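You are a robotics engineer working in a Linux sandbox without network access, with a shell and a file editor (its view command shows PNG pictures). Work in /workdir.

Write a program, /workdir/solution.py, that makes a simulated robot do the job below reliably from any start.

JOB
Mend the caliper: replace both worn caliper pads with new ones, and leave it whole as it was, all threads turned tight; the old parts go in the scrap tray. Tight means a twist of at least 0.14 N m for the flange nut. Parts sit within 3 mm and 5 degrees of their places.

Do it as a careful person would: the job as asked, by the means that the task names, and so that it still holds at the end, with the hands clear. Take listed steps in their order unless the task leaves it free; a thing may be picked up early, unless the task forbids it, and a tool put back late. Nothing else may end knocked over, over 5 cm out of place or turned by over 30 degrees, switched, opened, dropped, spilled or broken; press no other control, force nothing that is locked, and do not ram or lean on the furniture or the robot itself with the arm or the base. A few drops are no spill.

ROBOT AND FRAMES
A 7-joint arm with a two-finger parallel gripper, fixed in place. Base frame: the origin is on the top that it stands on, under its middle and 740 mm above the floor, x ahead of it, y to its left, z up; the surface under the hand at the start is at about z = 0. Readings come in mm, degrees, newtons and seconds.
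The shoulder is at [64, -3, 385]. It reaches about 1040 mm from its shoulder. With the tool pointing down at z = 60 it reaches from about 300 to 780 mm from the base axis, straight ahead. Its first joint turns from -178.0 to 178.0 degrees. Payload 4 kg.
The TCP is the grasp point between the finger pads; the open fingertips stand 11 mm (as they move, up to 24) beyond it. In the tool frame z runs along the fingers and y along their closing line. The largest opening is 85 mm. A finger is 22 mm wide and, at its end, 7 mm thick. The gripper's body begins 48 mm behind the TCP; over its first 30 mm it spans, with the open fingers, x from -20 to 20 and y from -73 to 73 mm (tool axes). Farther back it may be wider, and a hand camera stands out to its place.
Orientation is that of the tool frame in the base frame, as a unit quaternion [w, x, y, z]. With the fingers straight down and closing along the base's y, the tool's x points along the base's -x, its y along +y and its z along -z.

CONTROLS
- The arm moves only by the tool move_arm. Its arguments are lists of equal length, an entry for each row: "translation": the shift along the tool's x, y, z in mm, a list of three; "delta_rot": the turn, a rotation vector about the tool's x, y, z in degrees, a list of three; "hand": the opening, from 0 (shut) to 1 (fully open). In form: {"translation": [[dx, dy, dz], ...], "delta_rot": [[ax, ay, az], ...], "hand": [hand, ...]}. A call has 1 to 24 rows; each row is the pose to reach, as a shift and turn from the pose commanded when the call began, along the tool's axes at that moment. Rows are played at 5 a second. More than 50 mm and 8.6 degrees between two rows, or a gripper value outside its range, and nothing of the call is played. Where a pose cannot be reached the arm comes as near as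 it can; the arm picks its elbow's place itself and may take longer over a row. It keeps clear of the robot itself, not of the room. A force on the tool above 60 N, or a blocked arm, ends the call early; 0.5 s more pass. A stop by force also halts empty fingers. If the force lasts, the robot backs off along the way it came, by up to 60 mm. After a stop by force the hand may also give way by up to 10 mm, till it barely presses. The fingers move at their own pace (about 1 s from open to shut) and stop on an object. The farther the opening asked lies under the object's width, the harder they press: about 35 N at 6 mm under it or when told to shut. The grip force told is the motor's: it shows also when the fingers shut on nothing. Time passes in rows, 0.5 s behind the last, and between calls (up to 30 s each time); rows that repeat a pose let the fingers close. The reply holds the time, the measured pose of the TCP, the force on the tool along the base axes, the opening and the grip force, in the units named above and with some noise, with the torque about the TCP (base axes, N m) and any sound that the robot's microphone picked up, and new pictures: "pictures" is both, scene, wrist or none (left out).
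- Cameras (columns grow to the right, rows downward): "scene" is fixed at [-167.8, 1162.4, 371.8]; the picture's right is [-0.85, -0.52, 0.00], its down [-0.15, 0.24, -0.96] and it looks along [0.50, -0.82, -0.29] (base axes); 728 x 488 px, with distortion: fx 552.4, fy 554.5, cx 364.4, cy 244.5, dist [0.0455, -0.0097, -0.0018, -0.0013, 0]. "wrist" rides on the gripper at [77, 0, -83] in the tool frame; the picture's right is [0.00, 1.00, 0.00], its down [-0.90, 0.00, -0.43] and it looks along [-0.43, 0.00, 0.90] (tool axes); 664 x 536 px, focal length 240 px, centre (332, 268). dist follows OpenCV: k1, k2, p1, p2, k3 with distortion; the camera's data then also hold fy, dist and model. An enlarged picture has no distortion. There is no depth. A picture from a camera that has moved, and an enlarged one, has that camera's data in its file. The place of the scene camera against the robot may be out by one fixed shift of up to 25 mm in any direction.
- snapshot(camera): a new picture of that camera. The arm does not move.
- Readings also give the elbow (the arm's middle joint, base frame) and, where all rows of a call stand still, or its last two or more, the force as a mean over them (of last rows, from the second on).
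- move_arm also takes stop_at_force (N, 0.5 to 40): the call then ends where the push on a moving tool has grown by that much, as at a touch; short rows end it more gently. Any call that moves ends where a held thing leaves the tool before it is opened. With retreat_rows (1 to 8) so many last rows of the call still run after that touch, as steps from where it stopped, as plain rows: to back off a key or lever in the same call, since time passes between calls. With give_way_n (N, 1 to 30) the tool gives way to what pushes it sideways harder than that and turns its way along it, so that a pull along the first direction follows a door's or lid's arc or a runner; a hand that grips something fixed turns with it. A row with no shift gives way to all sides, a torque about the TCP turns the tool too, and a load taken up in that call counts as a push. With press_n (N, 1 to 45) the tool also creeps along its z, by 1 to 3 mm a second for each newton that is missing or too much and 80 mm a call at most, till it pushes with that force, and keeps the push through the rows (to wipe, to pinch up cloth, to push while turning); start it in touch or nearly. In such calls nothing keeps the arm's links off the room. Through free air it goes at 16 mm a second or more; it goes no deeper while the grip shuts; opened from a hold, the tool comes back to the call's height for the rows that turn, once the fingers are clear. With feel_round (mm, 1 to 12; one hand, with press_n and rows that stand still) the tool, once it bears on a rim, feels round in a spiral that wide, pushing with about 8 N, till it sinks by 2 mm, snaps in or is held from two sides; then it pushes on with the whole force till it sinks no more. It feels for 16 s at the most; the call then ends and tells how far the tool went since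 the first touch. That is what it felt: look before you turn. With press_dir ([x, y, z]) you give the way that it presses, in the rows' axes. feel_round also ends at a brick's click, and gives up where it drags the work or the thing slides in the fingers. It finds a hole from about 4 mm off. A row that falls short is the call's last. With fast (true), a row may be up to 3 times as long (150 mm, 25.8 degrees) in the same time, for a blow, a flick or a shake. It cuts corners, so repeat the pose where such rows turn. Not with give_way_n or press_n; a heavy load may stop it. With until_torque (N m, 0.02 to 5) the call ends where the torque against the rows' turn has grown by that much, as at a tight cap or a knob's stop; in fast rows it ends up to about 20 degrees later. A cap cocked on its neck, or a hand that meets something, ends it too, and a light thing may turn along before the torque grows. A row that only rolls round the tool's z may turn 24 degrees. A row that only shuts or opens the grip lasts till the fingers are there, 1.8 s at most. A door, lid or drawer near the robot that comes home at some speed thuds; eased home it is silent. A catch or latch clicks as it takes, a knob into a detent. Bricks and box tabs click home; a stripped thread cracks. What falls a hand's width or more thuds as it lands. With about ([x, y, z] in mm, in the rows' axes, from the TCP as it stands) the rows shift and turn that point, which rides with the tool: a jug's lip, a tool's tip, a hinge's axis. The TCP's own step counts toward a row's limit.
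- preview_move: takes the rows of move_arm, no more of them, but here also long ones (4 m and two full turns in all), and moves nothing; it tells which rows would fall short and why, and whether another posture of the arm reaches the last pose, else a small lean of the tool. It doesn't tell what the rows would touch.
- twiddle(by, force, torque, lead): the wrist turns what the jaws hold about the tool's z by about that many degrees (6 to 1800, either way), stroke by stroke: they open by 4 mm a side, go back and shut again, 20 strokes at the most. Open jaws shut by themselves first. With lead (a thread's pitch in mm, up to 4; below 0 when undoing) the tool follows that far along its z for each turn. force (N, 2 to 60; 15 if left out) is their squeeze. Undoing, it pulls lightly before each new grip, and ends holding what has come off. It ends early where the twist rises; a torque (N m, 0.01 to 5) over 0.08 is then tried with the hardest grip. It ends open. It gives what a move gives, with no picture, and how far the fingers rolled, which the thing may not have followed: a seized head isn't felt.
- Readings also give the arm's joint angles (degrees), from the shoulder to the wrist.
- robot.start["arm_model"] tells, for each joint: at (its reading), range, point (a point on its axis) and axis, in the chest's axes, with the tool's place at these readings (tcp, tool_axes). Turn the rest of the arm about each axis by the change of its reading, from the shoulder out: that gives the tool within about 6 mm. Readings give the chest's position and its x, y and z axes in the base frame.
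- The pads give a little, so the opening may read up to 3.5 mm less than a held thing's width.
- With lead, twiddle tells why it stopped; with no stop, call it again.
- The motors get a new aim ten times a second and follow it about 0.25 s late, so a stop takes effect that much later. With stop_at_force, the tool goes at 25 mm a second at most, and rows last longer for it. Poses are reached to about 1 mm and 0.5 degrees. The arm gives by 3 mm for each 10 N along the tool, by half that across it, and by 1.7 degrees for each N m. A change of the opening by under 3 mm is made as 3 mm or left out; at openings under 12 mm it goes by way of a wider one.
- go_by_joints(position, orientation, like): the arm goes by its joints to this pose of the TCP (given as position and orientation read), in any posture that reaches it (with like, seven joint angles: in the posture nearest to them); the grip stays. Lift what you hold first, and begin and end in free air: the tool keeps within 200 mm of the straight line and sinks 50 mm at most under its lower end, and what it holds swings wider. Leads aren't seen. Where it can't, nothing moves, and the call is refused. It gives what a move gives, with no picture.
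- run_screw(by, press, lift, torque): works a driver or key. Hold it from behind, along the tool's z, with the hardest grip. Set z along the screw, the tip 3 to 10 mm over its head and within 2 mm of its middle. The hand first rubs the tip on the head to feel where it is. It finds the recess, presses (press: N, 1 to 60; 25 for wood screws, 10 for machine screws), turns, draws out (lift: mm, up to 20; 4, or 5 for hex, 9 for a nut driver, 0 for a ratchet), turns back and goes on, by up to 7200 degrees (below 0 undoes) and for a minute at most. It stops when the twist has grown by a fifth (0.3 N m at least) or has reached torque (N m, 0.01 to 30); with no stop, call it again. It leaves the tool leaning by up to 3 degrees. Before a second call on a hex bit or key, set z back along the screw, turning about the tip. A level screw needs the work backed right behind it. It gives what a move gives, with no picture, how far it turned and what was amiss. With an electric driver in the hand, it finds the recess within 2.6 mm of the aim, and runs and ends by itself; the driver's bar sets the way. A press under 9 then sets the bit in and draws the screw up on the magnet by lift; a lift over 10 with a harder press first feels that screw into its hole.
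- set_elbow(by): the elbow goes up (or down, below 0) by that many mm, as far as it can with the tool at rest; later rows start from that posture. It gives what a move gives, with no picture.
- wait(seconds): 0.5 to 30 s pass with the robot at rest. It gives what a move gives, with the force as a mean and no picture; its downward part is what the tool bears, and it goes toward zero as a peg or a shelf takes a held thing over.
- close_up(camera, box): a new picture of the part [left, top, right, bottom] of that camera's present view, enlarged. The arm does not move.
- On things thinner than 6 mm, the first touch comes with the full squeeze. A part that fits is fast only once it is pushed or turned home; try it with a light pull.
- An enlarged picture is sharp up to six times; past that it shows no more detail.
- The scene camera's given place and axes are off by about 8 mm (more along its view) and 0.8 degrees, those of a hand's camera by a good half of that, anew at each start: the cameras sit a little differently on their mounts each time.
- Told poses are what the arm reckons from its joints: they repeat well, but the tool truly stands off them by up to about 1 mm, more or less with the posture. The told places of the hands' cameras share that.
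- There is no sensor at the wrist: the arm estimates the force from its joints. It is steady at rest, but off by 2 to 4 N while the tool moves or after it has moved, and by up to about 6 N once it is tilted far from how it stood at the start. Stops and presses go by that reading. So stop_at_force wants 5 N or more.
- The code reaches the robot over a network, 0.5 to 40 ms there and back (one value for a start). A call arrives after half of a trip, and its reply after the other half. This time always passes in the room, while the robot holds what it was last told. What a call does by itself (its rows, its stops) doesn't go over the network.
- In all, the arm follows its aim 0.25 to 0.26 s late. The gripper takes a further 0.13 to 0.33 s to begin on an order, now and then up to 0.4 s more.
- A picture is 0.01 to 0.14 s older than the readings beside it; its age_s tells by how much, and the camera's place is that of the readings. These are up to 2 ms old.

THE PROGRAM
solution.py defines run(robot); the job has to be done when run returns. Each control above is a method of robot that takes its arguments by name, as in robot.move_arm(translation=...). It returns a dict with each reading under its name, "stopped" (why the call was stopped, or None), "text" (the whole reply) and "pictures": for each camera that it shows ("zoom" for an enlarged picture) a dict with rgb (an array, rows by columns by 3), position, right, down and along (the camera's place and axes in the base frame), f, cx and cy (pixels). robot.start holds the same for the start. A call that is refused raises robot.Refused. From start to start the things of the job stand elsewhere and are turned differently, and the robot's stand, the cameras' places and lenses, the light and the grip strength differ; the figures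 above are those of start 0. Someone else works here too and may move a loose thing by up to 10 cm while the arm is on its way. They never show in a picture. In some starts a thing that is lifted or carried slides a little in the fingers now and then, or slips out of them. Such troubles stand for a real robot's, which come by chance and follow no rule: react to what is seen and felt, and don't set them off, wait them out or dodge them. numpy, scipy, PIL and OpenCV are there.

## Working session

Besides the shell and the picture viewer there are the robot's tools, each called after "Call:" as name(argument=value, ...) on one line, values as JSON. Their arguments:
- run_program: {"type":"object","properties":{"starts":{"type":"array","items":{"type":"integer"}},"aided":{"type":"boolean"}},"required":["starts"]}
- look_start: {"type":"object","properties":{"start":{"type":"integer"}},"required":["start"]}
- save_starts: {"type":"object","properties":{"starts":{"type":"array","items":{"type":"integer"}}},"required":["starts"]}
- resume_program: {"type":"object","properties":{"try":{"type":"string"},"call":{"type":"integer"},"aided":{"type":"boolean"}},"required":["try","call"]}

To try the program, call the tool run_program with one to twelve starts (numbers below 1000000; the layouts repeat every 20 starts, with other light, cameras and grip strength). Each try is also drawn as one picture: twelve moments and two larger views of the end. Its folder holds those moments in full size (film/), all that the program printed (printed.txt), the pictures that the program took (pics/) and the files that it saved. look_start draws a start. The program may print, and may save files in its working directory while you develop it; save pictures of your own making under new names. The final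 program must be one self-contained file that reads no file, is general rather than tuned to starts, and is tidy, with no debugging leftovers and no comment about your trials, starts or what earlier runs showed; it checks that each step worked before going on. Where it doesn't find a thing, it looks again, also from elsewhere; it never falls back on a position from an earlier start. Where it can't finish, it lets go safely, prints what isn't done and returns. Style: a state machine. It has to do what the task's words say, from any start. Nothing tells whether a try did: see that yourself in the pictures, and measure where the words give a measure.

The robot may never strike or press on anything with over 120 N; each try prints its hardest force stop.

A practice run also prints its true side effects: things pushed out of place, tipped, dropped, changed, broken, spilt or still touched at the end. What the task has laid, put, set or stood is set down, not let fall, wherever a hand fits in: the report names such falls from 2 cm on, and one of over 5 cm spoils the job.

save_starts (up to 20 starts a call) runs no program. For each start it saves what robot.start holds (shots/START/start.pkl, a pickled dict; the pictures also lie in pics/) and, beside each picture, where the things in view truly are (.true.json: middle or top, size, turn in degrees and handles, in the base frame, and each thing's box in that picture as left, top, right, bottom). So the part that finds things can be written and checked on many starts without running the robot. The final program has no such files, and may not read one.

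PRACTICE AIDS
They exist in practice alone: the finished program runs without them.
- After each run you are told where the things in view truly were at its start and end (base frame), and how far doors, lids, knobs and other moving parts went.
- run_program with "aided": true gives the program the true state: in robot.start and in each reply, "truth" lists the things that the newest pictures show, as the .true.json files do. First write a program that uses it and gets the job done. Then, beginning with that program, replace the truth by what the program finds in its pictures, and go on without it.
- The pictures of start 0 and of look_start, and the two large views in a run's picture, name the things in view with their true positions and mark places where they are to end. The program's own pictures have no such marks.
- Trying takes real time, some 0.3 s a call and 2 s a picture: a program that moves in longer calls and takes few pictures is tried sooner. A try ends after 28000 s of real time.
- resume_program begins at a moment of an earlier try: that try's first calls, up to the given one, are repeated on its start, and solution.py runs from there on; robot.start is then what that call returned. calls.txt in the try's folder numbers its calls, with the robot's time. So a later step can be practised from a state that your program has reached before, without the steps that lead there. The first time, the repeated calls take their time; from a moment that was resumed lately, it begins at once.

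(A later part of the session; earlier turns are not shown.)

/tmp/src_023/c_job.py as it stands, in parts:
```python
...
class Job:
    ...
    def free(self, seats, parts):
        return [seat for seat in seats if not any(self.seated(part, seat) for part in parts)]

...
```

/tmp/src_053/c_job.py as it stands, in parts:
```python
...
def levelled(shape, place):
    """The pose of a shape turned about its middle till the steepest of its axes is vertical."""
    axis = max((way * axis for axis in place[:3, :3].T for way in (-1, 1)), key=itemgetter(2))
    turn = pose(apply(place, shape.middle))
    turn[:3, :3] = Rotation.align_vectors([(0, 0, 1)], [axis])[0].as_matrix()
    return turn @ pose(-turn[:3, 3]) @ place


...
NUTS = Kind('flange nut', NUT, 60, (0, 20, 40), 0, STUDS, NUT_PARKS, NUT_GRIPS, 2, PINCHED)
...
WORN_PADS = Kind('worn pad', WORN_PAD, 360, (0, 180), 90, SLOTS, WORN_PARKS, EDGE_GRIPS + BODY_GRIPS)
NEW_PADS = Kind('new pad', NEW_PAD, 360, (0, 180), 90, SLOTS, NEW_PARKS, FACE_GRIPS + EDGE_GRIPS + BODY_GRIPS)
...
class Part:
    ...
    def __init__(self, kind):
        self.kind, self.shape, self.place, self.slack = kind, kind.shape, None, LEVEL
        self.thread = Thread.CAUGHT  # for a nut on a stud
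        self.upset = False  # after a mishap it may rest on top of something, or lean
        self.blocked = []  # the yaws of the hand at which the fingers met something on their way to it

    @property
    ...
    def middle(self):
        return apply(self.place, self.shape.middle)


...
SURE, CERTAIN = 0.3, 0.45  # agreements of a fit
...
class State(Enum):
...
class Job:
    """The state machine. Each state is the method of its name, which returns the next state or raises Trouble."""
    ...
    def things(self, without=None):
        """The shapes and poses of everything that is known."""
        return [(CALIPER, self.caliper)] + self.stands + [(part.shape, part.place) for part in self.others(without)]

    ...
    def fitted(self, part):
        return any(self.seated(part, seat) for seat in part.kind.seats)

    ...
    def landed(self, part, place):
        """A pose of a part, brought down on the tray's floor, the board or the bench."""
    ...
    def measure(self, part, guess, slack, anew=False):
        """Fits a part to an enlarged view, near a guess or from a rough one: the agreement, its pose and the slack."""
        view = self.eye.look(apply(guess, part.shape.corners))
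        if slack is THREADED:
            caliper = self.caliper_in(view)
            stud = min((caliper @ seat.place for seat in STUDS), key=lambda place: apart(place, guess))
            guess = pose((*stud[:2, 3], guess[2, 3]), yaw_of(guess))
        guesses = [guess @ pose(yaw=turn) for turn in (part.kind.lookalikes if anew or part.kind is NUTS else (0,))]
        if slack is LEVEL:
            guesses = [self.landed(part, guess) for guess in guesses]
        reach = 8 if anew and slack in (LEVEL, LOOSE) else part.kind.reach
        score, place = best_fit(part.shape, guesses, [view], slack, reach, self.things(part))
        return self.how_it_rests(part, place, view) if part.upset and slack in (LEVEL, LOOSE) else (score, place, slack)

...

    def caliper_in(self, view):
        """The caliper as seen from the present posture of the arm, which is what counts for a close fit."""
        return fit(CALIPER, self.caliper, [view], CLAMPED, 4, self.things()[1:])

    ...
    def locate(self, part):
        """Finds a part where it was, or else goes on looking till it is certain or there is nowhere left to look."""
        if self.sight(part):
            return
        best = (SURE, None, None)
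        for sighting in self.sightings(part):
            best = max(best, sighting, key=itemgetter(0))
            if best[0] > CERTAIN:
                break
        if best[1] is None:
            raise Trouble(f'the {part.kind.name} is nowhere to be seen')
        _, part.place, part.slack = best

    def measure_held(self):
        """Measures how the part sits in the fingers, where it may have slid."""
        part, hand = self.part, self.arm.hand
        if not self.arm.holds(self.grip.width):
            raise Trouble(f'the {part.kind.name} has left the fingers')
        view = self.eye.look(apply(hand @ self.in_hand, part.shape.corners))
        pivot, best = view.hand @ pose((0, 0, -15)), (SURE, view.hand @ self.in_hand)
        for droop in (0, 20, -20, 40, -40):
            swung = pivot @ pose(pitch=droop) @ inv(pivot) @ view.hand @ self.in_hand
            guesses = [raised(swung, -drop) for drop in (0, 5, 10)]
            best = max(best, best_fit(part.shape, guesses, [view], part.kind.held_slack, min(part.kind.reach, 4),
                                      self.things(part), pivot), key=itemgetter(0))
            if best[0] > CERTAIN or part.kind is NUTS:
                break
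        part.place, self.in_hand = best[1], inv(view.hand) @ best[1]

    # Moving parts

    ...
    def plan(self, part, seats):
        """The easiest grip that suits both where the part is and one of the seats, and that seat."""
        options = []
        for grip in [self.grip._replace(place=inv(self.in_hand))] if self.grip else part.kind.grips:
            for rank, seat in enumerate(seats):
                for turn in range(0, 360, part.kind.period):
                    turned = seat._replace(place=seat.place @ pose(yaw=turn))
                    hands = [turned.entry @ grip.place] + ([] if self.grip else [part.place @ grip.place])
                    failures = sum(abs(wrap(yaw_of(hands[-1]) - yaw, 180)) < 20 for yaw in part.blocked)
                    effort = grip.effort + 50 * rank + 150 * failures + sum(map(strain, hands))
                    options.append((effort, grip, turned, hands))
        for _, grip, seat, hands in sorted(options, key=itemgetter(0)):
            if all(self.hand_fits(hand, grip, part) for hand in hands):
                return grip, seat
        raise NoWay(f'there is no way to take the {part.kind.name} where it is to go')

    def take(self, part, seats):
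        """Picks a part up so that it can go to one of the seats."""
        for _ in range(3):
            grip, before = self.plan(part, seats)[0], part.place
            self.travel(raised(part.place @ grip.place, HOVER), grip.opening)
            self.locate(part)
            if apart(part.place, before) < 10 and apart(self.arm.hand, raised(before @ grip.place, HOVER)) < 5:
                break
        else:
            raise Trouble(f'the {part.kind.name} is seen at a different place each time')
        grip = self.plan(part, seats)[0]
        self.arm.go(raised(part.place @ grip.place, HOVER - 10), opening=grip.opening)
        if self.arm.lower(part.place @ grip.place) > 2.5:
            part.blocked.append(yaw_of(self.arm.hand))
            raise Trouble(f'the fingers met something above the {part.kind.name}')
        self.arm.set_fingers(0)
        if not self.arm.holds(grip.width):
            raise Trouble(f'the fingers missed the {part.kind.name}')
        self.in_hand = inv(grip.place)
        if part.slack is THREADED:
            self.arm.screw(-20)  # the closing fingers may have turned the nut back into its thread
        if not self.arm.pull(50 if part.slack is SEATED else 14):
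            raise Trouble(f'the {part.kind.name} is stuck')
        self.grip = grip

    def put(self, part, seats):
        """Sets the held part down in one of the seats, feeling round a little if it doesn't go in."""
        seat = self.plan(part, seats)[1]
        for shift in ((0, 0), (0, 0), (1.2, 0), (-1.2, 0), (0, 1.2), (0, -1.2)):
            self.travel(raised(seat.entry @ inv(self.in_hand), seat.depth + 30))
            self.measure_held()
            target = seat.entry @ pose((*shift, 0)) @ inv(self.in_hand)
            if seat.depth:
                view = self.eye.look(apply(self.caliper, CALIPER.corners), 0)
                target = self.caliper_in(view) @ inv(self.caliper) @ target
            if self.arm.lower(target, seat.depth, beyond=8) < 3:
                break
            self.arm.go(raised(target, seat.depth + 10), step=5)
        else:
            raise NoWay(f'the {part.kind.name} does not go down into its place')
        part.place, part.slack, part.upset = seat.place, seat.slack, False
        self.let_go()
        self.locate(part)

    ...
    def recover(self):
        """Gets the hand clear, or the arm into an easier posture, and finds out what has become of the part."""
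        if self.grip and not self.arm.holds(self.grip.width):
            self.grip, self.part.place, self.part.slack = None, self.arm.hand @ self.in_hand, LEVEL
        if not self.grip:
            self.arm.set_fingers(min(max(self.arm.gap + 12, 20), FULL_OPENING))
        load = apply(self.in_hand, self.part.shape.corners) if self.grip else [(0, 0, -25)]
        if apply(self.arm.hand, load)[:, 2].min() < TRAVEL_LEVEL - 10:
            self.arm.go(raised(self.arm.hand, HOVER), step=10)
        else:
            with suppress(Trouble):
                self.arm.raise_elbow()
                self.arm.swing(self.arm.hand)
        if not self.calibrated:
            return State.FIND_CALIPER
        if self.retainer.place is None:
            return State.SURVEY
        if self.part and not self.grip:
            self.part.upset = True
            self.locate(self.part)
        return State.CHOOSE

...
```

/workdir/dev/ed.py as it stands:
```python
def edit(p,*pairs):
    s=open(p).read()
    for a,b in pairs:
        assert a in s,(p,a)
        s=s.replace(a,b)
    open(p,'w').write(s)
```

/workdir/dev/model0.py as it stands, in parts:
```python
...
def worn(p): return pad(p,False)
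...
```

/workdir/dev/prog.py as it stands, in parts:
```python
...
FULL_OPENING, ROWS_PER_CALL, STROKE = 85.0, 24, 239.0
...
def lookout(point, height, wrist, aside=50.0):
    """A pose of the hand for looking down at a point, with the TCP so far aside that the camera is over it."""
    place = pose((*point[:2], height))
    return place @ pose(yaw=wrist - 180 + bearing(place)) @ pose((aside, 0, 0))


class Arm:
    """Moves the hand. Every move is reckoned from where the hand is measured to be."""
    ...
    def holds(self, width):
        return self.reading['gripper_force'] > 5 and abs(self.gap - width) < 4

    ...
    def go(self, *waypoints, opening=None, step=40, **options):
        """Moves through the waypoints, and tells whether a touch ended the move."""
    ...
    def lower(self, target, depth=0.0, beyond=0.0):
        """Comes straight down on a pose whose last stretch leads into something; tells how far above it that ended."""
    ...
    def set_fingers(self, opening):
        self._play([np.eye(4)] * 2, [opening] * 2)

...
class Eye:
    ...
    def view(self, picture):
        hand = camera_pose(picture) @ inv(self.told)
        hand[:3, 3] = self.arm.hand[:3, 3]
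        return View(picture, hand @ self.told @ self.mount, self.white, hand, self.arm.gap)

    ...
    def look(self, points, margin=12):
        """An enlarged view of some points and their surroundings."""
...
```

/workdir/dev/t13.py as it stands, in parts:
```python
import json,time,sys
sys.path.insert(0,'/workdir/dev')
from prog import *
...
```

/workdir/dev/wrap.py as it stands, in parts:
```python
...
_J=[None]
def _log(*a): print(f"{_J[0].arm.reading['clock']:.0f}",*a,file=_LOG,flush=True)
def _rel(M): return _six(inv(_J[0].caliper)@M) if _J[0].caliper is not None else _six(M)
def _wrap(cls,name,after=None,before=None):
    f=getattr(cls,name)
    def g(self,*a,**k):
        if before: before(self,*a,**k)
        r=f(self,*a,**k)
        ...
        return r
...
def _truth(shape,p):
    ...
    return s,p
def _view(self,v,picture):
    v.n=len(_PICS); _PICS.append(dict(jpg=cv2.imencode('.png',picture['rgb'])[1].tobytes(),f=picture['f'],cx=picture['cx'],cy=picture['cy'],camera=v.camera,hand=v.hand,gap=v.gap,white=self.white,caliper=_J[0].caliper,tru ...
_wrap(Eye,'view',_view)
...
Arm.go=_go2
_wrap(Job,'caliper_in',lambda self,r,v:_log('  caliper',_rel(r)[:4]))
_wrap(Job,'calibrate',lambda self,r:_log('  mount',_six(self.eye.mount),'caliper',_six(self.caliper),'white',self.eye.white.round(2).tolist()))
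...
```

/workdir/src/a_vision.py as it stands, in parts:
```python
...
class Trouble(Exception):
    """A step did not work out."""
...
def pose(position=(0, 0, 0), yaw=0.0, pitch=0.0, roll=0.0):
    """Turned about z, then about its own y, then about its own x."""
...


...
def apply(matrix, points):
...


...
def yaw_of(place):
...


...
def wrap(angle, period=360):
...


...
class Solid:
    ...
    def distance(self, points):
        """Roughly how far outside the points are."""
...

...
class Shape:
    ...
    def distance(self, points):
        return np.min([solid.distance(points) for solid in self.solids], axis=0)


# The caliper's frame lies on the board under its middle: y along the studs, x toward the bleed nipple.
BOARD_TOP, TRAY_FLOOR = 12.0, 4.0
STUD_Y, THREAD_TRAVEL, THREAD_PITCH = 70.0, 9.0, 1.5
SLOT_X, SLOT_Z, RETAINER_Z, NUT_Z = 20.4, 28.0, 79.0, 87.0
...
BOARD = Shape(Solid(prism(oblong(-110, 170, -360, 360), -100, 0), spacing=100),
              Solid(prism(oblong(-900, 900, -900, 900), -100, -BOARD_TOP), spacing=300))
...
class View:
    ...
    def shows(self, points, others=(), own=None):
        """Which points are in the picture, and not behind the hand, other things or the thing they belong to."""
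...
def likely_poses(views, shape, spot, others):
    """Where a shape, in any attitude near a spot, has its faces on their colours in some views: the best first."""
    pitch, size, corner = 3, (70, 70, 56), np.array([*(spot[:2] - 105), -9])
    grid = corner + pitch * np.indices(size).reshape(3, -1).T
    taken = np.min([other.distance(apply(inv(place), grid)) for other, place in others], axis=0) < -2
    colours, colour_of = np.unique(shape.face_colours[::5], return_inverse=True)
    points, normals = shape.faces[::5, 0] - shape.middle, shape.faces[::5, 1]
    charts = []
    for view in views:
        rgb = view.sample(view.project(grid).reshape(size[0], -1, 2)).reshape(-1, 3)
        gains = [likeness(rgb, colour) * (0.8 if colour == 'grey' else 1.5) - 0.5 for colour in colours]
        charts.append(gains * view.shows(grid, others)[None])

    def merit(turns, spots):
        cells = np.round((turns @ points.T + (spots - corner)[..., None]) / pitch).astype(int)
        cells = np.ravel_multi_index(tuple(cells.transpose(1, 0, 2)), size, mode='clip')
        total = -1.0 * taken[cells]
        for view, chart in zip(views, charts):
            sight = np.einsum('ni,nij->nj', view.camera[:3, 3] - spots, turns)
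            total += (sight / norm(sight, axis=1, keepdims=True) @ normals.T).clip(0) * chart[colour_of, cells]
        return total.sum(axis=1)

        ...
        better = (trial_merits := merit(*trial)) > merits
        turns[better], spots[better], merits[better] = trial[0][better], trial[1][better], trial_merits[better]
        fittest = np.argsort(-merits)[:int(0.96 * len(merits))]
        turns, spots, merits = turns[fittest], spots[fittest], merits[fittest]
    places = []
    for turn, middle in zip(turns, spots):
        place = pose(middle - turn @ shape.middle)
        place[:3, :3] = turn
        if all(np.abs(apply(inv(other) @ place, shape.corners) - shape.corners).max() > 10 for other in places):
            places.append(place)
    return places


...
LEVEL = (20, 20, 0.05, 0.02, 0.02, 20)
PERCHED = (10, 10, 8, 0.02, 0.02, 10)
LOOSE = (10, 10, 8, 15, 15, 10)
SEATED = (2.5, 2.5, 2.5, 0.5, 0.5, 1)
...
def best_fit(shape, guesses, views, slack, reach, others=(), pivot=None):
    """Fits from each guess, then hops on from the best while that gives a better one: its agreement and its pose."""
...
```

View /tmp/m.png

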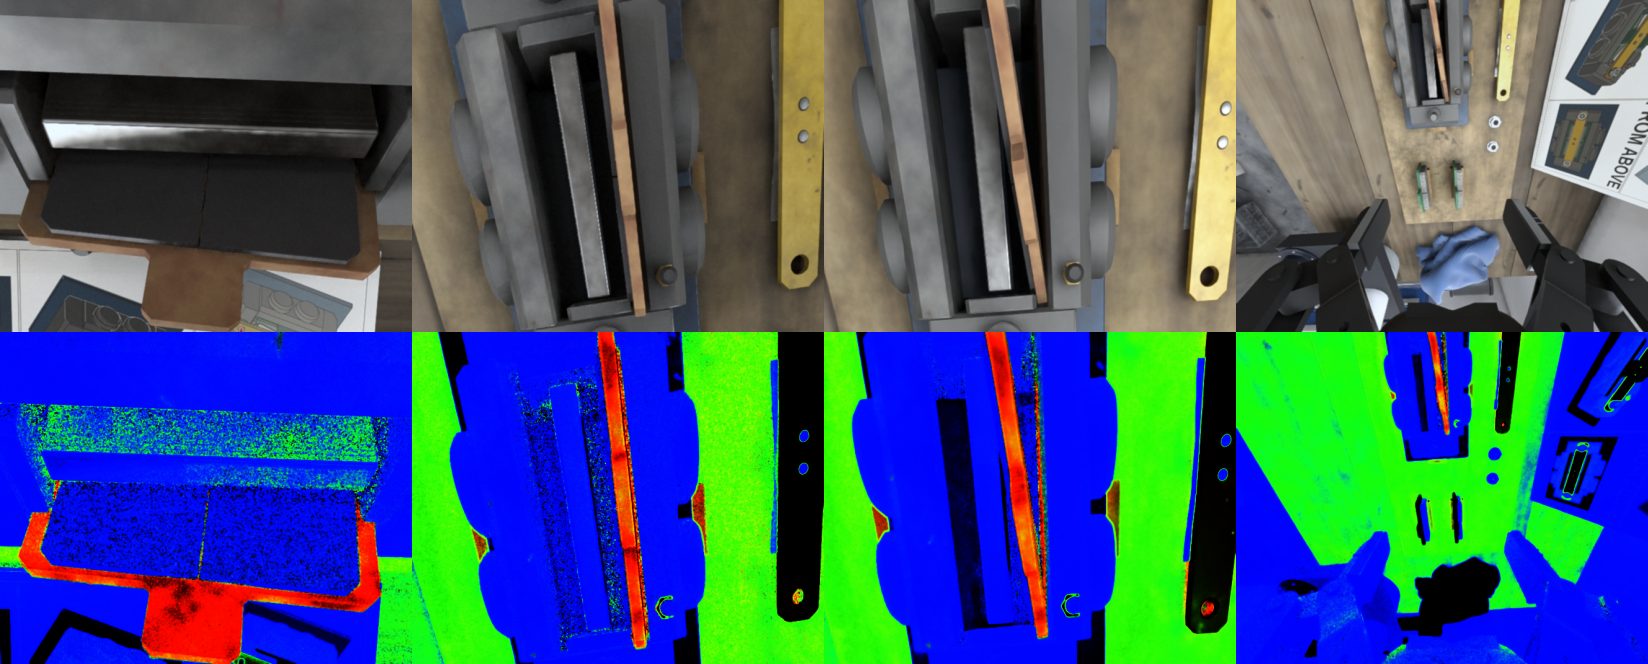

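```bash
cd /workdir; cat > /tmp/e.py <<'E'
import sys; sys.path.insert(0,'/workdir/dev')
from ed import edit
edit('/workdir/src/a_vision.py',
("(0.8 if colour == 'grey' else 1.5)","(0.6 if colour == 'grey' else 1.5)"),
("PERCHED = (10, 10, 8, 0.02, 0.02, 10)\n",""),
('''        if all(np.abs(apply(inv(other) @ place, shape.corners) - shape.corners).max() > 10 for other in places):
''','''        if all(shape.travel(place, other) > 10 for other in places):
'''),
('''        return np.min([solid.distance(points) for solid in self.solids], axis=0)
''','''        return np.min([solid.distance(points) for solid in self.solids], axis=0)

    def travel(self, place, other):
        """The farthest that a corner goes from one pose to another."""
        return norm(apply(place, self.corners) - apply(other, self.corners), axis=1).max()
'''))
s=open('/workdir/src/c_job.py').read()
a=s.index("        score, place = best_fit(part.shape, guesses, [view], slack, reach, self.things(part))")
b=s.index("    def caliper_in(")
s=s[:a]+"        return *best_fit(part.shape, guesses, [view], slack, reach, self.things(part)), slack\n\n"+s[b:]
open('/workdir/src/c_job.py','w').write(s)
edit('/workdir/src/c_job.py',
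("        self.upset = False  # after a mishap it may rest on top of something, or lean\n",""),
("        self.blocked = []  # the yaws of the hand at which the fingers met something on their way to it\n",
 "        self.failures = []  # the yaws of the hand at which the fingers failed to get hold of it\n"),
("for yaw in part.blocked)","for yaw in part.failures)"),
('''        if self.arm.lower(part.place @ grip.place) > 2.5:
            part.blocked.append(yaw_of(self.arm.hand))
            raise Trouble(f'the fingers met something above the {part.kind.name}')
        self.arm.set_fingers(0)
        if not self.arm.holds(grip.width):
            raise Trouble(f'the fingers missed the {part.kind.name}')
''','''        reached = self.arm.lower(part.place @ grip.place) < 2.5
        if reached:
            self.arm.set_fingers(0)
        if not self.arm.holds(grip.width):
            part.failures.append(yaw_of(self.arm.hand))
            raise Trouble(f"the fingers {'missed' if reached else 'met something above'} the {part.kind.name}")
'''),
("        part.place, part.slack, part.upset = seat.place, seat.slack, False\n","        part.place, part.slack = seat.place, seat.slack\n"),
('''        _, part.place, part.slack = best
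''','''        _, part.place, part.slack = best
        if part.slack is LOOSE:
            self.study(part)

    def study(self, part):
        """Finds from three sides how a part lies, leans or perches, and tells whether it is near where it was."""
        spot, others, views = np.array([*part.middle[:2], 55]), self.things(part), []
        for hand in filter(self.arm.reaches, [lookout(spot, 220, wrist, -20) for wrist in (-110, 10, 130)]):
            self.travel(hand, FULL_OPENING)
            views.append(self.eye.look([spot], 110))
        guesses = likely_poses(views, part.shape, spot, others + [(BOARD, self.caliper)])[:8]
        score, place = best_fit(part.shape, [part.place] + guesses, views, LOOSE, 8, others)
        if score > SURE:
            part.place, lying = place, self.landed(part, levelled(part.shape, place))
            part.slack = part.kind.seats[0].slack if self.fitted(part) else SEATED
            if part.shape.travel(place, lying) < 2.5:
                part.place, part.slack = lying, LEVEL
        return score > SURE
'''),
('''        if self.part and not self.grip:
            self.part.upset = True
            self.locate(self.part)
''','''        if self.part and not self.grip and (self.part.kind is NUTS or not self.study(self.part)):
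            self.locate(self.part)
'''))
E
python3 /tmp/e.py
cat > dev/x10.py <<'E'
_pull=Arm.pull; _seen=set()
def _drop(self,height):
    job=_J[0]; part=job.part
    rng=np.random.default_rng(int(abs(self.reading['clock'])*10))
    if id(part) in _seen or part.kind is NUTS or part is job.worn[0]: return _pull(self,height)
    _seen.add(id(part))
    h=rng.uniform(18,35) if part.kind is NEW_PADS else rng.uniform(48,58) if part.kind is WORN_PADS else rng.uniform(24,36); _pull(self,h)
    d=rng.uniform(-8,8,2); a=rng.uniform(-12,12)
    t=pose((*d,0))@self.hand; t[:3,:3]=pose(yaw=a)[:3,:3]@t[:3,:3]; self.go(t)
    self.set_fingers(self.gap+8); self.set_fingers(0)
    raise Trouble(f'INJECTED drop of {part.kind.name} from {h:.0f} {d.round()} {a:.0f}')
Arm.pull=_drop
def _stop(self):
    if all(map(self.fitted,self.new)) and not self.grip or self.troubles>9: return State.DONE
    return _choose(self)
_choose=Job.choose; Job.choose=_stop
E
python3 - <<'E'
import sys; sys.path.insert(0,'/workdir/dev')
from ed import edit
edit('/workdir/dev/wrap.py',("_wrap(Job,'caliper_in'","_wrap(Job,'study',lambda self,r,p:_log('  STUDY',r,_rel(p.place),'LEVEL' if p.slack is LEVEL else 'other',_truth(p.shape,p.place)))\n_wrap(Job,'caliper_in'"),
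("def _view(self,v,picture):\n    v.n=len(_PICS); _PICS.append(dict(","def _view(self,v,picture):\n    v.n=len(_PICS); _PICS.append(dict(clock=self.arm.reading['clock'],"))
E
./build.sh dev/x10.py; cd dev; python3 t16.py
```

```text
1444 dev/prog.py
053_start140 [68, 69, 72] truth [350.0, 252.0, 23.0] 115 n 22 7.4s
    [ 5.  0. -2.] 94 -> [-0.2  0.2  0.5] 116 0.73
    [2. 1. 2.] 84 -> [-0.2  0.2  0.6] 116 0.73
    [ 1. -1.  5.] 87 -> [-0.2  0.2  0.6] 115 0.73
    [ 0. -2.  2.] 110 -> [-0.2  0.2  0.6] 116 0.73
    [ 2. -3.  6.] 90 -> [-0.2  0.2  0.6] 116 0.73
    [1. 1. 3.] 90 -> [-0.2  0.2  0.6] 116 0.73
  best 0.73 [-0.2  0.2  0.6] 115 3.3s
053_start141 [44, 45] truth [293.0, 428.0, 99.0] 6 n 88 5.3s
    [130.   6. -35.] 103 -> [125.3   5.7 -38.8] 92 0.08
    [136.  -9.  -0.] 83 -> [114.1 -16.3   2.2] 92 0.14
    [145.   2.  -5.] 103 -> [115.3   1.1   5.7] 114 0.14
    [122. -11. -15.] 124 -> [127.  -12.7 -17.7] 118 0.21
    [109.   9. -45.] 96 -> [ 86.8   6.1 -44.5] 102 0.03
    [110.   9.   5.] 58 -> [115.3   6.6   9.5] 61 0.2
  best 0.22 [125.6 -13.7 -14.1] 118 2.0s
053_start148 [44, 45, 50] truth [288.0, 526.0, 94.0] 29 n 87 6.7s
    [118. 129. -34.] 114 -> [117.3 131.6 -34.6] 104 0.08
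    [151.  -7. -34.] 106 -> [159.1  -5.  -42.5] 90 0.11
    [161.   6. -33.] 83 -> [162.1   5.9 -39.1] 73 0.09
    [ 93. 137. -40.] 72 -> [ 96.9 131.4 -37.4] 104 0.08
    [134.  -7. -37.] 93 -> [136.7  -7.9 -42.2] 86 0.12
    [126.  -8. -36.] 103 -> [131.4  -7.6 -39.8] 86 0.11
  best 0.23 [141.9 -10.2 -42.9] 93 2.9s
053_start144 [62, 63] truth [158.0, 294.0, 30.0] 109 n 90 5.5s
    [ 1. -1.  8.] 112 -> [-0.4 -0.9 -5. ] 105 0.6
    [21.  1. 27.] 24 -> [23.   3.9 35.1] 21 0.16
    [26. 16. 35.] 135 -> [25.9 14.2 30.9] 139 0.3
    [104.  28.  57.] 20 -> [104.3  24.6  58.4] 19 0.3
    [ 77.  58. 121.] 121 -> [ 71.7  58.8 119.7] 117 0.31
    [102.  25.  82.] 27 -> [101.9  26.   81.8] 28 0.3
  best 0.6 [-0.4 -0.9 -5. ] 105 2.1s
```

```bash
cd /workdir; cat > /tmp/e.py <<'E'
import sys; sys.path.insert(0,'/workdir/dev')
from ed import edit
edit('/workdir/src/a_vision.py',
('''    taken = np.min([other.distance(apply(inv(place), grid)) for other, place in others], axis=0) < -2
''','''    free = np.pad(np.ones(np.subtract(size, 2), bool), 1).ravel()
    for other, place in others:
        free &= other.distance(apply(inv(place), grid)) > -2
'''),
("        charts.append(gains * view.shows(grid, others)[None])\n","        charts.append(np.multiply(gains, free & view.shows(grid, others)))\n"),
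("        total = -1.0 * taken[cells]\n","        total = free[cells] - 1.0\n"))
E
python3 /tmp/e.py; ./build.sh dev/x10.py; cd dev; python3 t16.py
```

```text
1446 dev/prog.py
053_start140 [68, 69, 72] truth [350.0, 252.0, 23.0] 115 n 24 6.8s
    [ 3.  2. -3.] 94 -> [-0.2  0.2  0.5] 116 0.73
    [3. 0. 3.] 81 -> [-0.2  0.2  0.6] 115 0.73
    [ 1.  2. -1.] 105 -> [-0.2  0.2  0.5] 116 0.73
    [1. 1. 3.] 101 -> [-0.2  0.2  0.6] 116 0.73
    [-0. -1.  2.] 116 -> [-0.2  0.2  0.6] 116 0.73
    [ 0. -0.  5.] 89 -> [-0.2  0.2  0.6] 116 0.73
  best 0.73 [-0.2  0.2  0.5] 116 3.1s
053_start141 [44, 45] truth [293.0, 428.0, 99.0] 6 n 86 5.0s
    [93.  4.  7.] 58 -> [98.7 -2.8  7.6] 78 0.2
    [88.  4. 10.] 47 -> [83.8  0.3 14.2] 59 0.1
    [84. 12. 14.] 41 -> [93.   5.9  8.1] 50 0.14
    [ 80. -19. -37.] 152 -> [ 71.1 -23.4 -32.7] 153 0.07
    [ 70. -21. -35.] 162 -> [ 62.3 -23.9 -28.6] 156 0.1
    [75.  4. 10.] 57 -> [73.4  1.3  9.2] 59 0.07
  best 0.33 [97.8 -9.4  3. ] 96 2.6s
053_start148 [44, 45, 50] truth [288.0, 526.0, 94.0] 29 n 75 7.0s
    [-2.  0.  0.] 30 -> [ 0.2 -0.4  0.1] 29 0.59
    [99. -3.  6.] 53 -> [87.1 10.5  0.7] 34 0.21
    [89. 14.  1.] 26 -> [87.3 11.3  0.6] 30 0.21
    [91. -4.  6.] 62 -> [91.4  9.6 -1.1] 34 0.24
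    [ 86. -17.   6.] 88 -> [ 89.9 -22.8  -6.1] 91 0.1
    [91. 17. -3.] 25 -> [87.3 11.3  0.6] 30 0.21
  best 0.59 [ 0.2 -0.4  0.1] 29 2.1s
053_start144 [62, 63] truth [158.0, 294.0, 30.0] 109 n 84 5.8s
    [-1.  2. -3.] 104 -> [-0.4 -0.9 -5.1] 105 0.6
    [2. 2. 3.] 93 -> [-0.4 -0.9 -5.1] 105 0.6
    [ 2.  4. 19.] 110 -> [-0.4 -0.9 -4.9] 105 0.6
    [ 2.  3. 22.] 119 -> [-0.4 -0.9 -4.9] 105 0.6
    [ 3. -1.  9.] 92 -> [-0.4 -0.9 -5. ] 105 0.6
    [ 1.  6. 19.] 122 -> [-0.4 -0.9 -4.9] 105 0.6
  best 0.6 [-0.4 -0.9 -5.1] 105 2.6s
```

Call:
run_program(starts=[140,141,144,148,153,145,146,149,150,157], aided=true)

```text
start 140: the program ran to its end; ended at 824 s after 286 calls; force stops 0; side effects: none; picture: runs/054_start140/film.png
truly, at the start (base frame, mm): pad retainer middle [275.0, 480.0, 92.0], turned -90.0 degrees; new caliper pad middle [235.0, 250.0, 45.0], turned -90.0 degrees; new caliper pad middle [310.0, 250.0, 45.0], turned -90.0 degrees; flange nut middle [275.0, 550.0, 104.0], turned -90.0 degrees; flange nut middle [275.0, 410.0, 104.0], turned -90.0 degrees; worn caliper pad middle [256.0, 480.0, 73.0], turned -90.0 degrees; worn caliper pad middle [294.0, 480.0, 73.0], turned 90.0 degrees; scrap top [275.0, 730.0, 16.0], turned -90.0 degrees; caliper leaflet middle [567.0, 472.0, 133.0], turned -90.0 degrees; brake caliper middle [275.0, 480.0, 63.0], turned -90.0 degrees; caliper board middle [305.0, 480.0, 13.0], turned -90.0 degrees
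truly, at the end (base frame, mm): pad retainer middle [276.0, 484.0, 96.0], turned -107.0 degrees; new caliper pad middle [235.0, 250.0, 45.0], turned -90.0 degrees; new caliper pad middle [310.0, 250.0, 45.0], turned -90.0 degrees; flange nut middle [387.0, 331.0, 18.0], turned 30.0 degrees; flange nut middle [388.0, 381.0, 18.0], turned 30.0 degrees; worn caliper pad middle [256.0, 480.0, 73.0], turned -90.0 degrees; worn caliper pad middle [294.0, 480.0, 73.0], turned 90.0 degrees; scrap top [275.0, 730.0, 16.0], turned -90.0 degrees; brake caliper middle [275.0, 480.0, 63.0], turned -90.0 degrees; caliper board middle [305.0, 480.0, 13.0], turned -90.0 degrees; scrap tray middle [275.0, 730.0, 27.0], turned -90.0 degrees; caliper leaflet middle [567.0, 472.0, 133.0], turned -90.0 degrees
PARK: INJECTED drop of pad retainer from 30 [-1.  7.] -10
PARK: there is no way to take the pad retainer where it is to go
PARK: there is no way to take the pad retainer where it is to go
PARK: there is no way to take the pad retainer where it is to go
PARK: there is no way to take the pad retainer where it is to go
PARK: there is no way to take the pad retainer where it is to go
PARK: there is no way to take the pad retainer where it is to go
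PARK: there is no way to take the pad retainer where it is to go
PARK: there is no way to take the pad retainer where it is to go
PARK: there is no way to take the pad retainer where it is to go
clock 823.9

start 141: the program ran to its end; ended at 834 s after 287 calls; force stops 0; side effects: none; picture: runs/054_start141/film.png
truly, at the start (base frame, mm): pad retainer middle [275.0, 430.0, 92.0], turned -90.0 degrees; new caliper pad middle [236.0, 200.0, 45.0], turned -90.0 degrees; new caliper pad middle [311.0, 200.0, 45.0], turned -90.0 degrees; flange nut middle [275.0, 500.0, 104.0], turned -90.0 degrees; flange nut middle [275.0, 360.0, 104.0], turned -90.0 degrees; worn caliper pad middle [256.0, 430.0, 73.0], turned -90.0 degrees; worn caliper pad middle [294.0, 430.0, 73.0], turned 90.0 degrees; scrap top [275.0, 680.0, 16.0], turned -90.0 degrees; brake caliper middle [275.0, 430.0, 63.0], turned -90.0 degrees; caliper board middle [305.0, 430.0, 13.0], turned -90.0 degrees
truly, at the end (base frame, mm): pad retainer middle [266.0, 430.0, 104.0], turned -90.0 degrees; new caliper pad middle [236.0, 200.0, 45.0], turned -90.0 degrees; new caliper pad middle [311.0, 200.0, 45.0], turned -90.0 degrees; flange nut middle [388.0, 281.0, 18.0], turned 30.0 degrees; flange nut middle [387.0, 330.0, 18.0], turned 30.0 degrees; worn caliper pad middle [256.0, 430.0, 73.0], turned -90.0 degrees; worn caliper pad middle [294.0, 430.0, 73.0], turned 90.0 degrees; scrap top [275.0, 680.0, 16.0], turned -90.0 degrees; brake caliper middle [275.0, 430.0, 63.0], turned -90.0 degrees; caliper board middle [305.0, 430.0, 13.0], turned -90.0 degrees; scrap tray middle [275.0, 680.0, 27.0], turned -90.0 degrees; caliper leaflet middle [568.0, 364.0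, 133.0], turned -90.0 degrees
PARK: INJECTED drop of pad retainer from 33 [-1. -1.] -4
PARK: there is no way to take the pad retainer where it is to go
PARK: there is no way to take the pad retainer where it is to go
PARK: there is no way to take the pad retainer where it is to go
PARK: there is no way to take the pad retainer where it is to go
PARK: there is no way to take the pad retainer where it is to go
PARK: there is no way to take the pad retainer where it is to go
PARK: there is no way to take the pad retainer where it is to go
PARK: there is no way to take the pad retainer where it is to go
PARK: there is no way to take the pad retainer where it is to go
clock 833.5

start 144: the program ran to its end; ended at 832 s after 287 calls; force stops 0; side effects: none; picture: runs/054_start144/film.png
truly, at the start (base frame, mm): pad retainer middle [225.0, 530.0, 92.0], turned -90.0 degrees; new caliper pad middle [185.0, 300.0, 45.0], turned -90.0 degrees; new caliper pad middle [260.0, 300.0, 45.0], turned -90.0 degrees; flange nut middle [225.0, 600.0, 104.0], turned -90.0 degrees; flange nut middle [225.0, 460.0, 104.0], turned -90.0 degrees; worn caliper pad middle [206.0, 530.0, 73.0], turned -90.0 degrees; worn caliper pad middle [244.0, 530.0, 73.0], turned 90.0 degrees; scrap top [225.0, 780.0, 16.0], turned -90.0 degrees; blue shorts middle [245.0, 26.0, 33.0], its own corners (two of the hem, then the upper outer ends) [[237.0, -26.0, 1.0], [354.0, -21.0, 1.0], [368.0, 87.0, 3.0], [219.0, 114.0, 3.0]], the middle of its top edge [324.0, 43.0, 1.0], 18% lying open
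truly, at the end (base frame, mm): pad retainer middle [225.0, 535.0, 114.0], turned -79.0 degrees; new caliper pad middle [185.0, 300.0, 45.0], turned -90.0 degrees; new caliper pad middle [260.0, 300.0, 45.0], turned -90.0 degrees; flange nut middle [337.0, 381.0, 18.0], turned 30.0 degrees; flange nut middle [337.0, 431.0, 18.0], turned 30.0 degrees; worn caliper pad middle [206.0, 530.0, 73.0], turned -90.0 degrees; worn caliper pad middle [244.0, 530.0, 73.0], turned 90.0 degrees; scrap top [225.0, 780.0, 16.0], turned -90.0 degrees; brake caliper middle [225.0, 530.0, 63.0], turned -90.0 degrees; caliper board middle [255.0, 530.0, 13.0], turned -90.0 degrees; scrap tray middle [225.0, 780.0, 27.0], turned -90.0 degrees; caliper leaflet middle [529.0, 534.0, 133.0], turned -89.0 degrees
PARK: INJECTED drop of pad retainer from 30 [-3.  4.] 9
PARK: there is no way to take the pad retainer where it is to go
PARK: there is no way to take the pad retainer where it is to go
PARK: there is no way to take the pad retainer where it is to go
PARK: there is no way to take the pad retainer where it is to go
PARK: there is no way to take the pad retainer where it is to go
PARK: there is no way to take the pad retainer where it is to go
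PARK: there is no way to take the pad retainer where it is to go
PARK: there is no way to take the pad retainer where it is to go
PARK: there is no way to take the pad retainer where it is to go
clock 831.5

start 148: the program ran to its end; ended at 831 s after 287 calls; force stops 0; side effects: none; picture: runs/054_start148/film.png
truly, at the start (base frame, mm): pad retainer middle [275.0, 530.0, 92.0], turned -90.0 degrees; new caliper pad middle [235.0, 300.0, 45.0], turned -90.0 degrees; new caliper pad middle [310.0, 300.0, 45.0], turned -90.0 degrees; flange nut middle [275.0, 600.0, 104.0], turned -90.0 degrees; flange nut middle [275.0, 460.0, 104.0], turned -90.0 degrees; worn caliper pad middle [256.0, 530.0, 73.0], turned -90.0 degrees; worn caliper pad middle [294.0, 530.0, 73.0], turned 90.0 degrees; scrap top [275.0, 780.0, 16.0], turned -90.0 degrees; brake caliper middle [275.0, 530.0, 63.0], turned -90.0 degrees; caliper board middle [305.0, 530.0, 13.0], turned -90.0 degrees
truly, at the end (base frame, mm): pad retainer middle [281.0, 530.0, 109.0], turned -91.0 degrees; new caliper pad middle [235.0, 300.0, 45.0], turned -90.0 degrees; new caliper pad middle [310.0, 300.0, 45.0], turned -90.0 degrees; flange nut middle [388.0, 381.0, 18.0], turned 30.0 degrees; flange nut middle [388.0, 431.0, 18.0], turned 30.0 degrees; worn caliper pad middle [256.0, 530.0, 73.0], turned -90.0 degrees; worn caliper pad middle [294.0, 530.0, 73.0], turned 90.0 degrees; scrap top [275.0, 780.0, 16.0], turned -90.0 degrees; brake caliper middle [275.0, 530.0, 63.0], turned -90.0 degrees; caliper board middle [305.0, 530.0, 13.0], turned -90.0 degrees; scrap tray middle [275.0, 780.0, 27.0], turned -90.0 degrees; caliper leaflet middle [579.0, 530.0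, 133.0], turned -90.0 degrees
PARK: stopped in row 1: the held thing left the tool; the commanded pose is now the measured one
PARK: there is no way to take the pad retainer where it is to go
PARK: there is no way to take the pad retainer where it is to go
PARK: there is no way to take the pad retainer where it is to go
PARK: there is no way to take the pad retainer where it is to go
PARK: there is no way to take the pad retainer where it is to go
PARK: there is no way to take the pad retainer where it is to go
PARK: there is no way to take the pad retainer where it is to go
PARK: there is no way to take the pad retainer where it is to go
PARK: there is no way to take the pad retainer where it is to go
clock 831.0

start 153: the program ran to its end; ended at 1019 s after 421 calls; force stops 2, the hardest at 83 N; side effects: none; picture: runs/054_start153/film.png
truly, at the start (base frame, mm): pad retainer middle [225.0, 430.0, 92.0], turned -90.0 degrees; new caliper pad middle [186.0, 200.0, 45.0], turned -90.0 degrees; new caliper pad middle [261.0, 200.0, 45.0], turned -90.0 degrees; flange nut middle [225.0, 500.0, 104.0], turned -90.0 degrees; flange nut middle [225.0, 360.0, 104.0], turned -90.0 degrees; worn caliper pad middle [206.0, 430.0, 73.0], turned -90.0 degrees; worn caliper pad middle [244.0, 430.0, 73.0], turned 90.0 degrees; scrap top [225.0, 680.0, 16.0], turned -90.0 degrees; brake caliper middle [225.0, 430.0, 63.0], turned -90.0 degrees; caliper board middle [255.0, 430.0, 13.0], turned -90.0 degrees
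truly, at the end (base frame, mm): pad retainer middle [345.0, 452.0, 19.0], turned -90.0 degrees; new caliper pad middle [186.0, 200.0, 45.0], turned -90.0 degrees; new caliper pad middle [261.0, 200.0, 45.0], turned -90.0 degrees; flange nut middle [337.0, 280.0, 18.0], turned 30.0 degrees; flange nut middle [337.0, 331.0, 18.0], turned 30.0 degrees; worn caliper pad middle [226.0, 720.0, 20.0], turned 180.0 degrees; worn caliper pad middle [329.0, 155.0, 16.0], turned -62.0 degrees; scrap top [225.0, 680.0, 16.0], turned -90.0 degrees; blue shorts middle [245.0, -74.0, 33.0], its own corners (two of the hem, then the upper outer ends) [[237.0, -126.0, 1.0], [354.0, -121.0, 1.0], [368.0, -13.0, 3.0], [219.0, 14.0, 3.0]], the middle of its top edge [324.0, -58.0, 1.0], 18% lying open; brake caliper middle [225.0, 430.0, 63.0], turned -90.0 degrees; caliper board middle [255.0, 430.0, 13.0], turned -90.0 degrees; caliper leaflet middle [520.0, 429.0, 133.0], turned -89.0 degrees
PARK: INJECTED drop of pad retainer from 33 [-1. -3.] -6
PARK: there is no way to take the pad retainer where it is to go
PARK: there is no way to take the pad retainer where it is to go
PARK: there is no way to take the pad retainer where it is to go
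PARK: there is no way to take the pad retainer where it is to go
SCRAP: INJECTED drop of worn pad from 49 [-1. -2.] 6
SCRAP: stopped in row 5: the force on the tool passed its limit at 71 N (the readings are from after the stop); the commanded pose is now the measured one
PARK: there is no way to take the worn pad where it is to go
SCRAP: stopped in row 5: the force on the tool passed its limit at 83 N (the readings are from after the stop); the commanded pose is now the measured one
PARK: there is no way to take the worn pad where it is to go
clock 1019.0

start 145: the program ran to its end; ended at 848 s after 297 calls; force stops 0; side effects: none; picture: runs/054_start145/film.png
truly, at the start (base frame, mm): pad retainer middle [275.0, 430.0, 92.0], turned -90.0 degrees; new caliper pad middle [236.0, 200.0, 45.0], turned -90.0 degrees; new caliper pad middle [311.0, 200.0, 45.0], turned -90.0 degrees; flange nut middle [275.0, 500.0, 104.0], turned -90.0 degrees; flange nut middle [275.0, 360.0, 104.0], turned -90.0 degrees; worn caliper pad middle [256.0, 430.0, 73.0], turned -90.0 degrees; worn caliper pad middle [294.0, 430.0, 73.0], turned 90.0 degrees; scrap top [275.0, 680.0, 16.0], turned -90.0 degrees; brake caliper middle [275.0, 430.0, 63.0], turned -90.0 degrees; caliper board middle [305.0, 430.0, 13.0], turned -90.0 degrees
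truly, at the end (base frame, mm): pad retainer middle [286.0, 426.0, 97.0], turned -90.0 degrees; new caliper pad middle [236.0, 200.0, 45.0], turned -90.0 degrees; new caliper pad middle [311.0, 200.0, 45.0], turned -90.0 degrees; flange nut middle [388.0, 281.0, 18.0], turned 30.0 degrees; flange nut middle [388.0, 331.0, 18.0], turned 30.0 degrees; worn caliper pad middle [256.0, 430.0, 73.0], turned -90.0 degrees; worn caliper pad middle [294.0, 430.0, 73.0], turned 90.0 degrees; scrap top [275.0, 680.0, 16.0], turned -90.0 degrees; brake caliper middle [275.0, 430.0, 63.0], turned -90.0 degrees; caliper board middle [305.0, 430.0, 13.0], turned -90.0 degrees; caliper leaflet middle [566.0, 360.0, 133.0], turned -92.0 degrees; scrap tray middle [275.0, 680.0, 27.0], turned -90.0 degrees
PARK: INJECTED drop of pad retainer from 25 [ 5. -6.] 1
PARK: there is no way to take the pad retainer where it is to go
PARK: there is no way to take the pad retainer where it is to go
PARK: there is no way to take the pad retainer where it is to go
PARK: there is no way to take the pad retainer where it is to go
PARK: there is no way to take the pad retainer where it is to go
PARK: there is no way to take the pad retainer where it is to go
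PARK: there is no way to take the pad retainer where it is to go
PARK: there is no way to take the pad retainer where it is to go
PARK: there is no way to take the pad retainer where it is to go
clock 847.6

start 146: the program ran to its end; ended at 829 s after 287 calls; force stops 0; side effects: none; picture: runs/054_start146/film.png
truly, at the start (base frame, mm): pad retainer middle [225.0, 480.0, 92.0], turned -90.0 degrees; new caliper pad middle [185.0, 250.0, 45.0], turned -90.0 degrees; new caliper pad middle [260.0, 250.0, 45.0], turned -90.0 degrees; flange nut middle [225.0, 550.0, 104.0], turned -90.0 degrees; flange nut middle [225.0, 410.0, 104.0], turned -90.0 degrees; worn caliper pad middle [206.0, 480.0, 73.0], turned -90.0 degrees; worn caliper pad middle [244.0, 480.0, 73.0], turned 90.0 degrees; scrap top [225.0, 730.0, 16.0], turned -90.0 degrees; brake caliper middle [225.0, 480.0, 63.0], turned -90.0 degrees; caliper board middle [255.0, 480.0, 13.0], turned -90.0 degrees; scrap tray middle [225.0, 730.0, 27.0], turned -90.0 degrees
truly, at the end (base frame, mm): pad retainer middle [225.0, 475.0, 114.0], turned -83.0 degrees; new caliper pad middle [185.0, 250.0, 45.0], turned -90.0 degrees; new caliper pad middle [260.0, 250.0, 45.0], turned -90.0 degrees; flange nut middle [338.0, 330.0, 18.0], turned 30.0 degrees; flange nut middle [337.0, 381.0, 18.0], turned 30.0 degrees; worn caliper pad middle [206.0, 480.0, 73.0], turned -90.0 degrees; worn caliper pad middle [244.0, 480.0, 73.0], turned 90.0 degrees; scrap top [225.0, 730.0, 16.0], turned -90.0 degrees; brake caliper middle [225.0, 480.0, 63.0], turned -90.0 degrees; caliper board middle [255.0, 480.0, 13.0], turned -90.0 degrees; scrap tray middle [225.0, 730.0,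 27.0], turned -90.0 degrees; caliper leaflet middle [518.0, 496.0, 133.0], turned -87.0 degrees
PARK: INJECTED drop of pad retainer from 31 [-3. -6.] 7
PARK: there is no way to take the pad retainer where it is to go
PARK: there is no way to take the pad retainer where it is to go
PARK: there is no way to take the pad retainer where it is to go
PARK: there is no way to take the pad retainer where it is to go
PARK: there is no way to take the pad retainer where it is to go
PARK: there is no way to take the pad retainer where it is to go
PARK: there is no way to take the pad retainer where it is to go
PARK: there is no way to take the pad retainer where it is to go
PARK: there is no way to take the pad retainer where it is to go
clock 828.7

start 149: the program ran to its end; ended at 807 s after 280 calls; force stops 0; side effects: none; picture: runs/054_start149/film.png
truly, at the start (base frame, mm): pad retainer middle [275.0, 480.0, 92.0], turned -90.0 degrees; new caliper pad middle [235.0, 250.0, 45.0], turned -90.0 degrees; new caliper pad middle [310.0, 250.0, 45.0], turned -90.0 degrees; flange nut middle [275.0, 550.0, 104.0], turned -90.0 degrees; flange nut middle [275.0, 410.0, 104.0], turned -90.0 degrees; worn caliper pad middle [256.0, 480.0, 73.0], turned -90.0 degrees; worn caliper pad middle [294.0, 480.0, 73.0], turned 90.0 degrees; scrap top [275.0, 730.0, 16.0], turned -90.0 degrees; brake caliper middle [275.0, 480.0, 63.0], turned -90.0 degrees; caliper board middle [305.0, 480.0, 13.0], turned -90.0 degrees; scrap tray middle [275.0, 730.0, 27.0], turned -90.0 degrees
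truly, at the end (base frame, mm): pad retainer middle [272.0, 475.0, 95.0], turned -109.0 degrees; new caliper pad middle [236.0, 250.0, 45.0], turned -90.0 degrees; new caliper pad middle [311.0, 250.0, 45.0], turned -90.0 degrees; flange nut middle [386.0, 329.0, 18.0], turned 30.0 degrees; flange nut middle [387.0, 380.0, 18.0], turned 30.0 degrees; worn caliper pad middle [256.0, 480.0, 73.0], turned -90.0 degrees; worn caliper pad middle [294.0, 480.0, 73.0], turned 90.0 degrees; scrap top [275.0, 730.0, 16.0], turned -90.0 degrees; brake caliper middle [275.0, 480.0, 63.0], turned -90.0 degrees; caliper board middle [305.0, 480.0, 13.0], turned -90.0 degrees; scrap tray middle [275.0, 730.0, 27.0], turned -90.0 degrees; caliper leaflet middle [568.0, 470.0, 133.0], turned -90.0 degrees
PARK: stopped in row 10: the held thing left the tool; the commanded pose is now the measured one
PARK: INJECTED drop of pad retainer from 30 [-6. -7.] -9
PARK: there is no way to take the pad retainer where it is to go
PARK: there is no way to take the pad retainer where it is to go
PARK: there is no way to take the pad retainer where it is to go
PARK: there is no way to take the pad retainer where it is to go
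PARK: there is no way to take the pad retainer where it is to go
PARK: there is no way to take the pad retainer where it is to go
PARK: there is no way to take the pad retainer where it is to go
PARK: there is no way to take the pad retainer where it is to go
clock 806.7

start 150: the program ran to its end; ended at 832 s after 286 calls; force stops 0; side effects: none; picture: runs/054_start150/film.png
truly, at the start (base frame, mm): pad retainer middle [225.0, 530.0, 92.0], turned -90.0 degrees; new caliper pad middle [186.0, 300.0, 45.0], turned -90.0 degrees; new caliper pad middle [261.0, 300.0, 45.0], turned -90.0 degrees; flange nut middle [225.0, 600.0, 104.0], turned -90.0 degrees; flange nut middle [225.0, 460.0, 104.0], turned -90.0 degrees; worn caliper pad middle [206.0, 530.0, 73.0], turned -90.0 degrees; worn caliper pad middle [244.0, 530.0, 73.0], turned 90.0 degrees; scrap top [225.0, 780.0, 16.0], turned -90.0 degrees; brake caliper middle [225.0, 530.0, 63.0], turned -90.0 degrees; caliper board middle [255.0, 530.0, 13.0], turned -90.0 degrees; caliper leaflet middle [521.0, 531.0, 133.0], turned -92.0 degrees
truly, at the end (base frame, mm): pad retainer middle [225.0, 528.0, 92.0], turned -75.0 degrees; new caliper pad middle [186.0, 300.0, 45.0], turned -90.0 degrees; new caliper pad middle [261.0, 300.0, 45.0], turned -90.0 degrees; flange nut middle [338.0, 381.0, 18.0], turned 30.0 degrees; flange nut middle [339.0, 431.0, 18.0], turned 30.0 degrees; worn caliper pad middle [206.0, 530.0, 73.0], turned -90.0 degrees; worn caliper pad middle [244.0, 530.0, 73.0], turned 90.0 degrees; scrap top [225.0, 780.0, 16.0], turned -90.0 degrees; brake caliper middle [225.0, 530.0, 63.0], turned -90.0 degrees; caliper board middle [255.0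, 530.0, 13.0], turned -90.0 degrees; scrap tray middle [225.0, 780.0, 27.0], turned -90.0 degrees; caliper leaflet middle [521.0, 531.0, 133.0], turned -92.0 degrees
PARK: INJECTED drop of pad retainer from 33 [-5. -2.] 10
PARK: there is no way to take the pad retainer where it is to go
PARK: there is no way to take the pad retainer where it is to go
PARK: there is no way to take the pad retainer where it is to go
PARK: there is no way to take the pad retainer where it is to go
PARK: there is no way to take the pad retainer where it is to go
PARK: there is no way to take the pad retainer where it is to go
PARK: there is no way to take the pad retainer where it is to go
PARK: there is no way to take the pad retainer where it is to go
PARK: there is no way to take the pad retainer where it is to go
clock 831.6

start 157: the program ran to its end; ended at 802 s after 360 calls; force stops 0; side effects: none; picture: runs/054_start157/film.png
truly, at the start (base frame, mm): pad retainer middle [225.0, 430.0, 92.0], turned -90.0 degrees; new caliper pad middle [185.0, 200.0, 45.0], turned -90.0 degrees; new caliper pad middle [260.0, 200.0, 45.0], turned -90.0 degrees; flange nut middle [225.0, 500.0, 104.0], turned -90.0 degrees; flange nut middle [225.0, 360.0, 104.0], turned -90.0 degrees; worn caliper pad middle [206.0, 430.0, 73.0], turned -90.0 degrees; worn caliper pad middle [244.0, 430.0, 73.0], turned 90.0 degrees; scrap top [225.0, 680.0, 16.0], turned -90.0 degrees; brake caliper middle [225.0, 430.0, 63.0], turned -90.0 degrees; caliper board middle [255.0, 430.0, 13.0], turned -90.0 degrees
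truly, at the end (base frame, mm): pad retainer middle [344.0, 451.0, 19.0], turned -90.0 degrees; new caliper pad middle [240.0, 430.0, 73.0], turned 90.0 degrees; new caliper pad middle [210.0, 431.0, 73.0], turned -90.0 degrees; worn caliper pad middle [224.0, 722.0, 20.0], turned 180.0 degrees; worn caliper pad middle [225.0, 649.0, 20.0], turned 0.0 degrees; scrap top [225.0, 680.0, 16.0], turned -90.0 degrees; brake caliper middle [225.0, 430.0, 63.0], turned -90.0 degrees; caliper board middle [255.0, 430.0, 13.0], turned -90.0 degrees; caliper leaflet middle [522.0, 410.0, 133.0], turned -93.0 degrees; scrap tray middle [225.0, 680.0, 27.0], turned -90.0 degrees
PARK: INJECTED drop of pad retainer from 29 [-7.  6.] 8
SCRAP: INJECTED drop of worn pad from 53 [ 2. -3.] -9
INSTALL: INJECTED drop of new pad from 25 [ 0. -6.] -8
INSTALL: INJECTED drop of new pad from 29 [1. 3.] -6
clock 802.3
```

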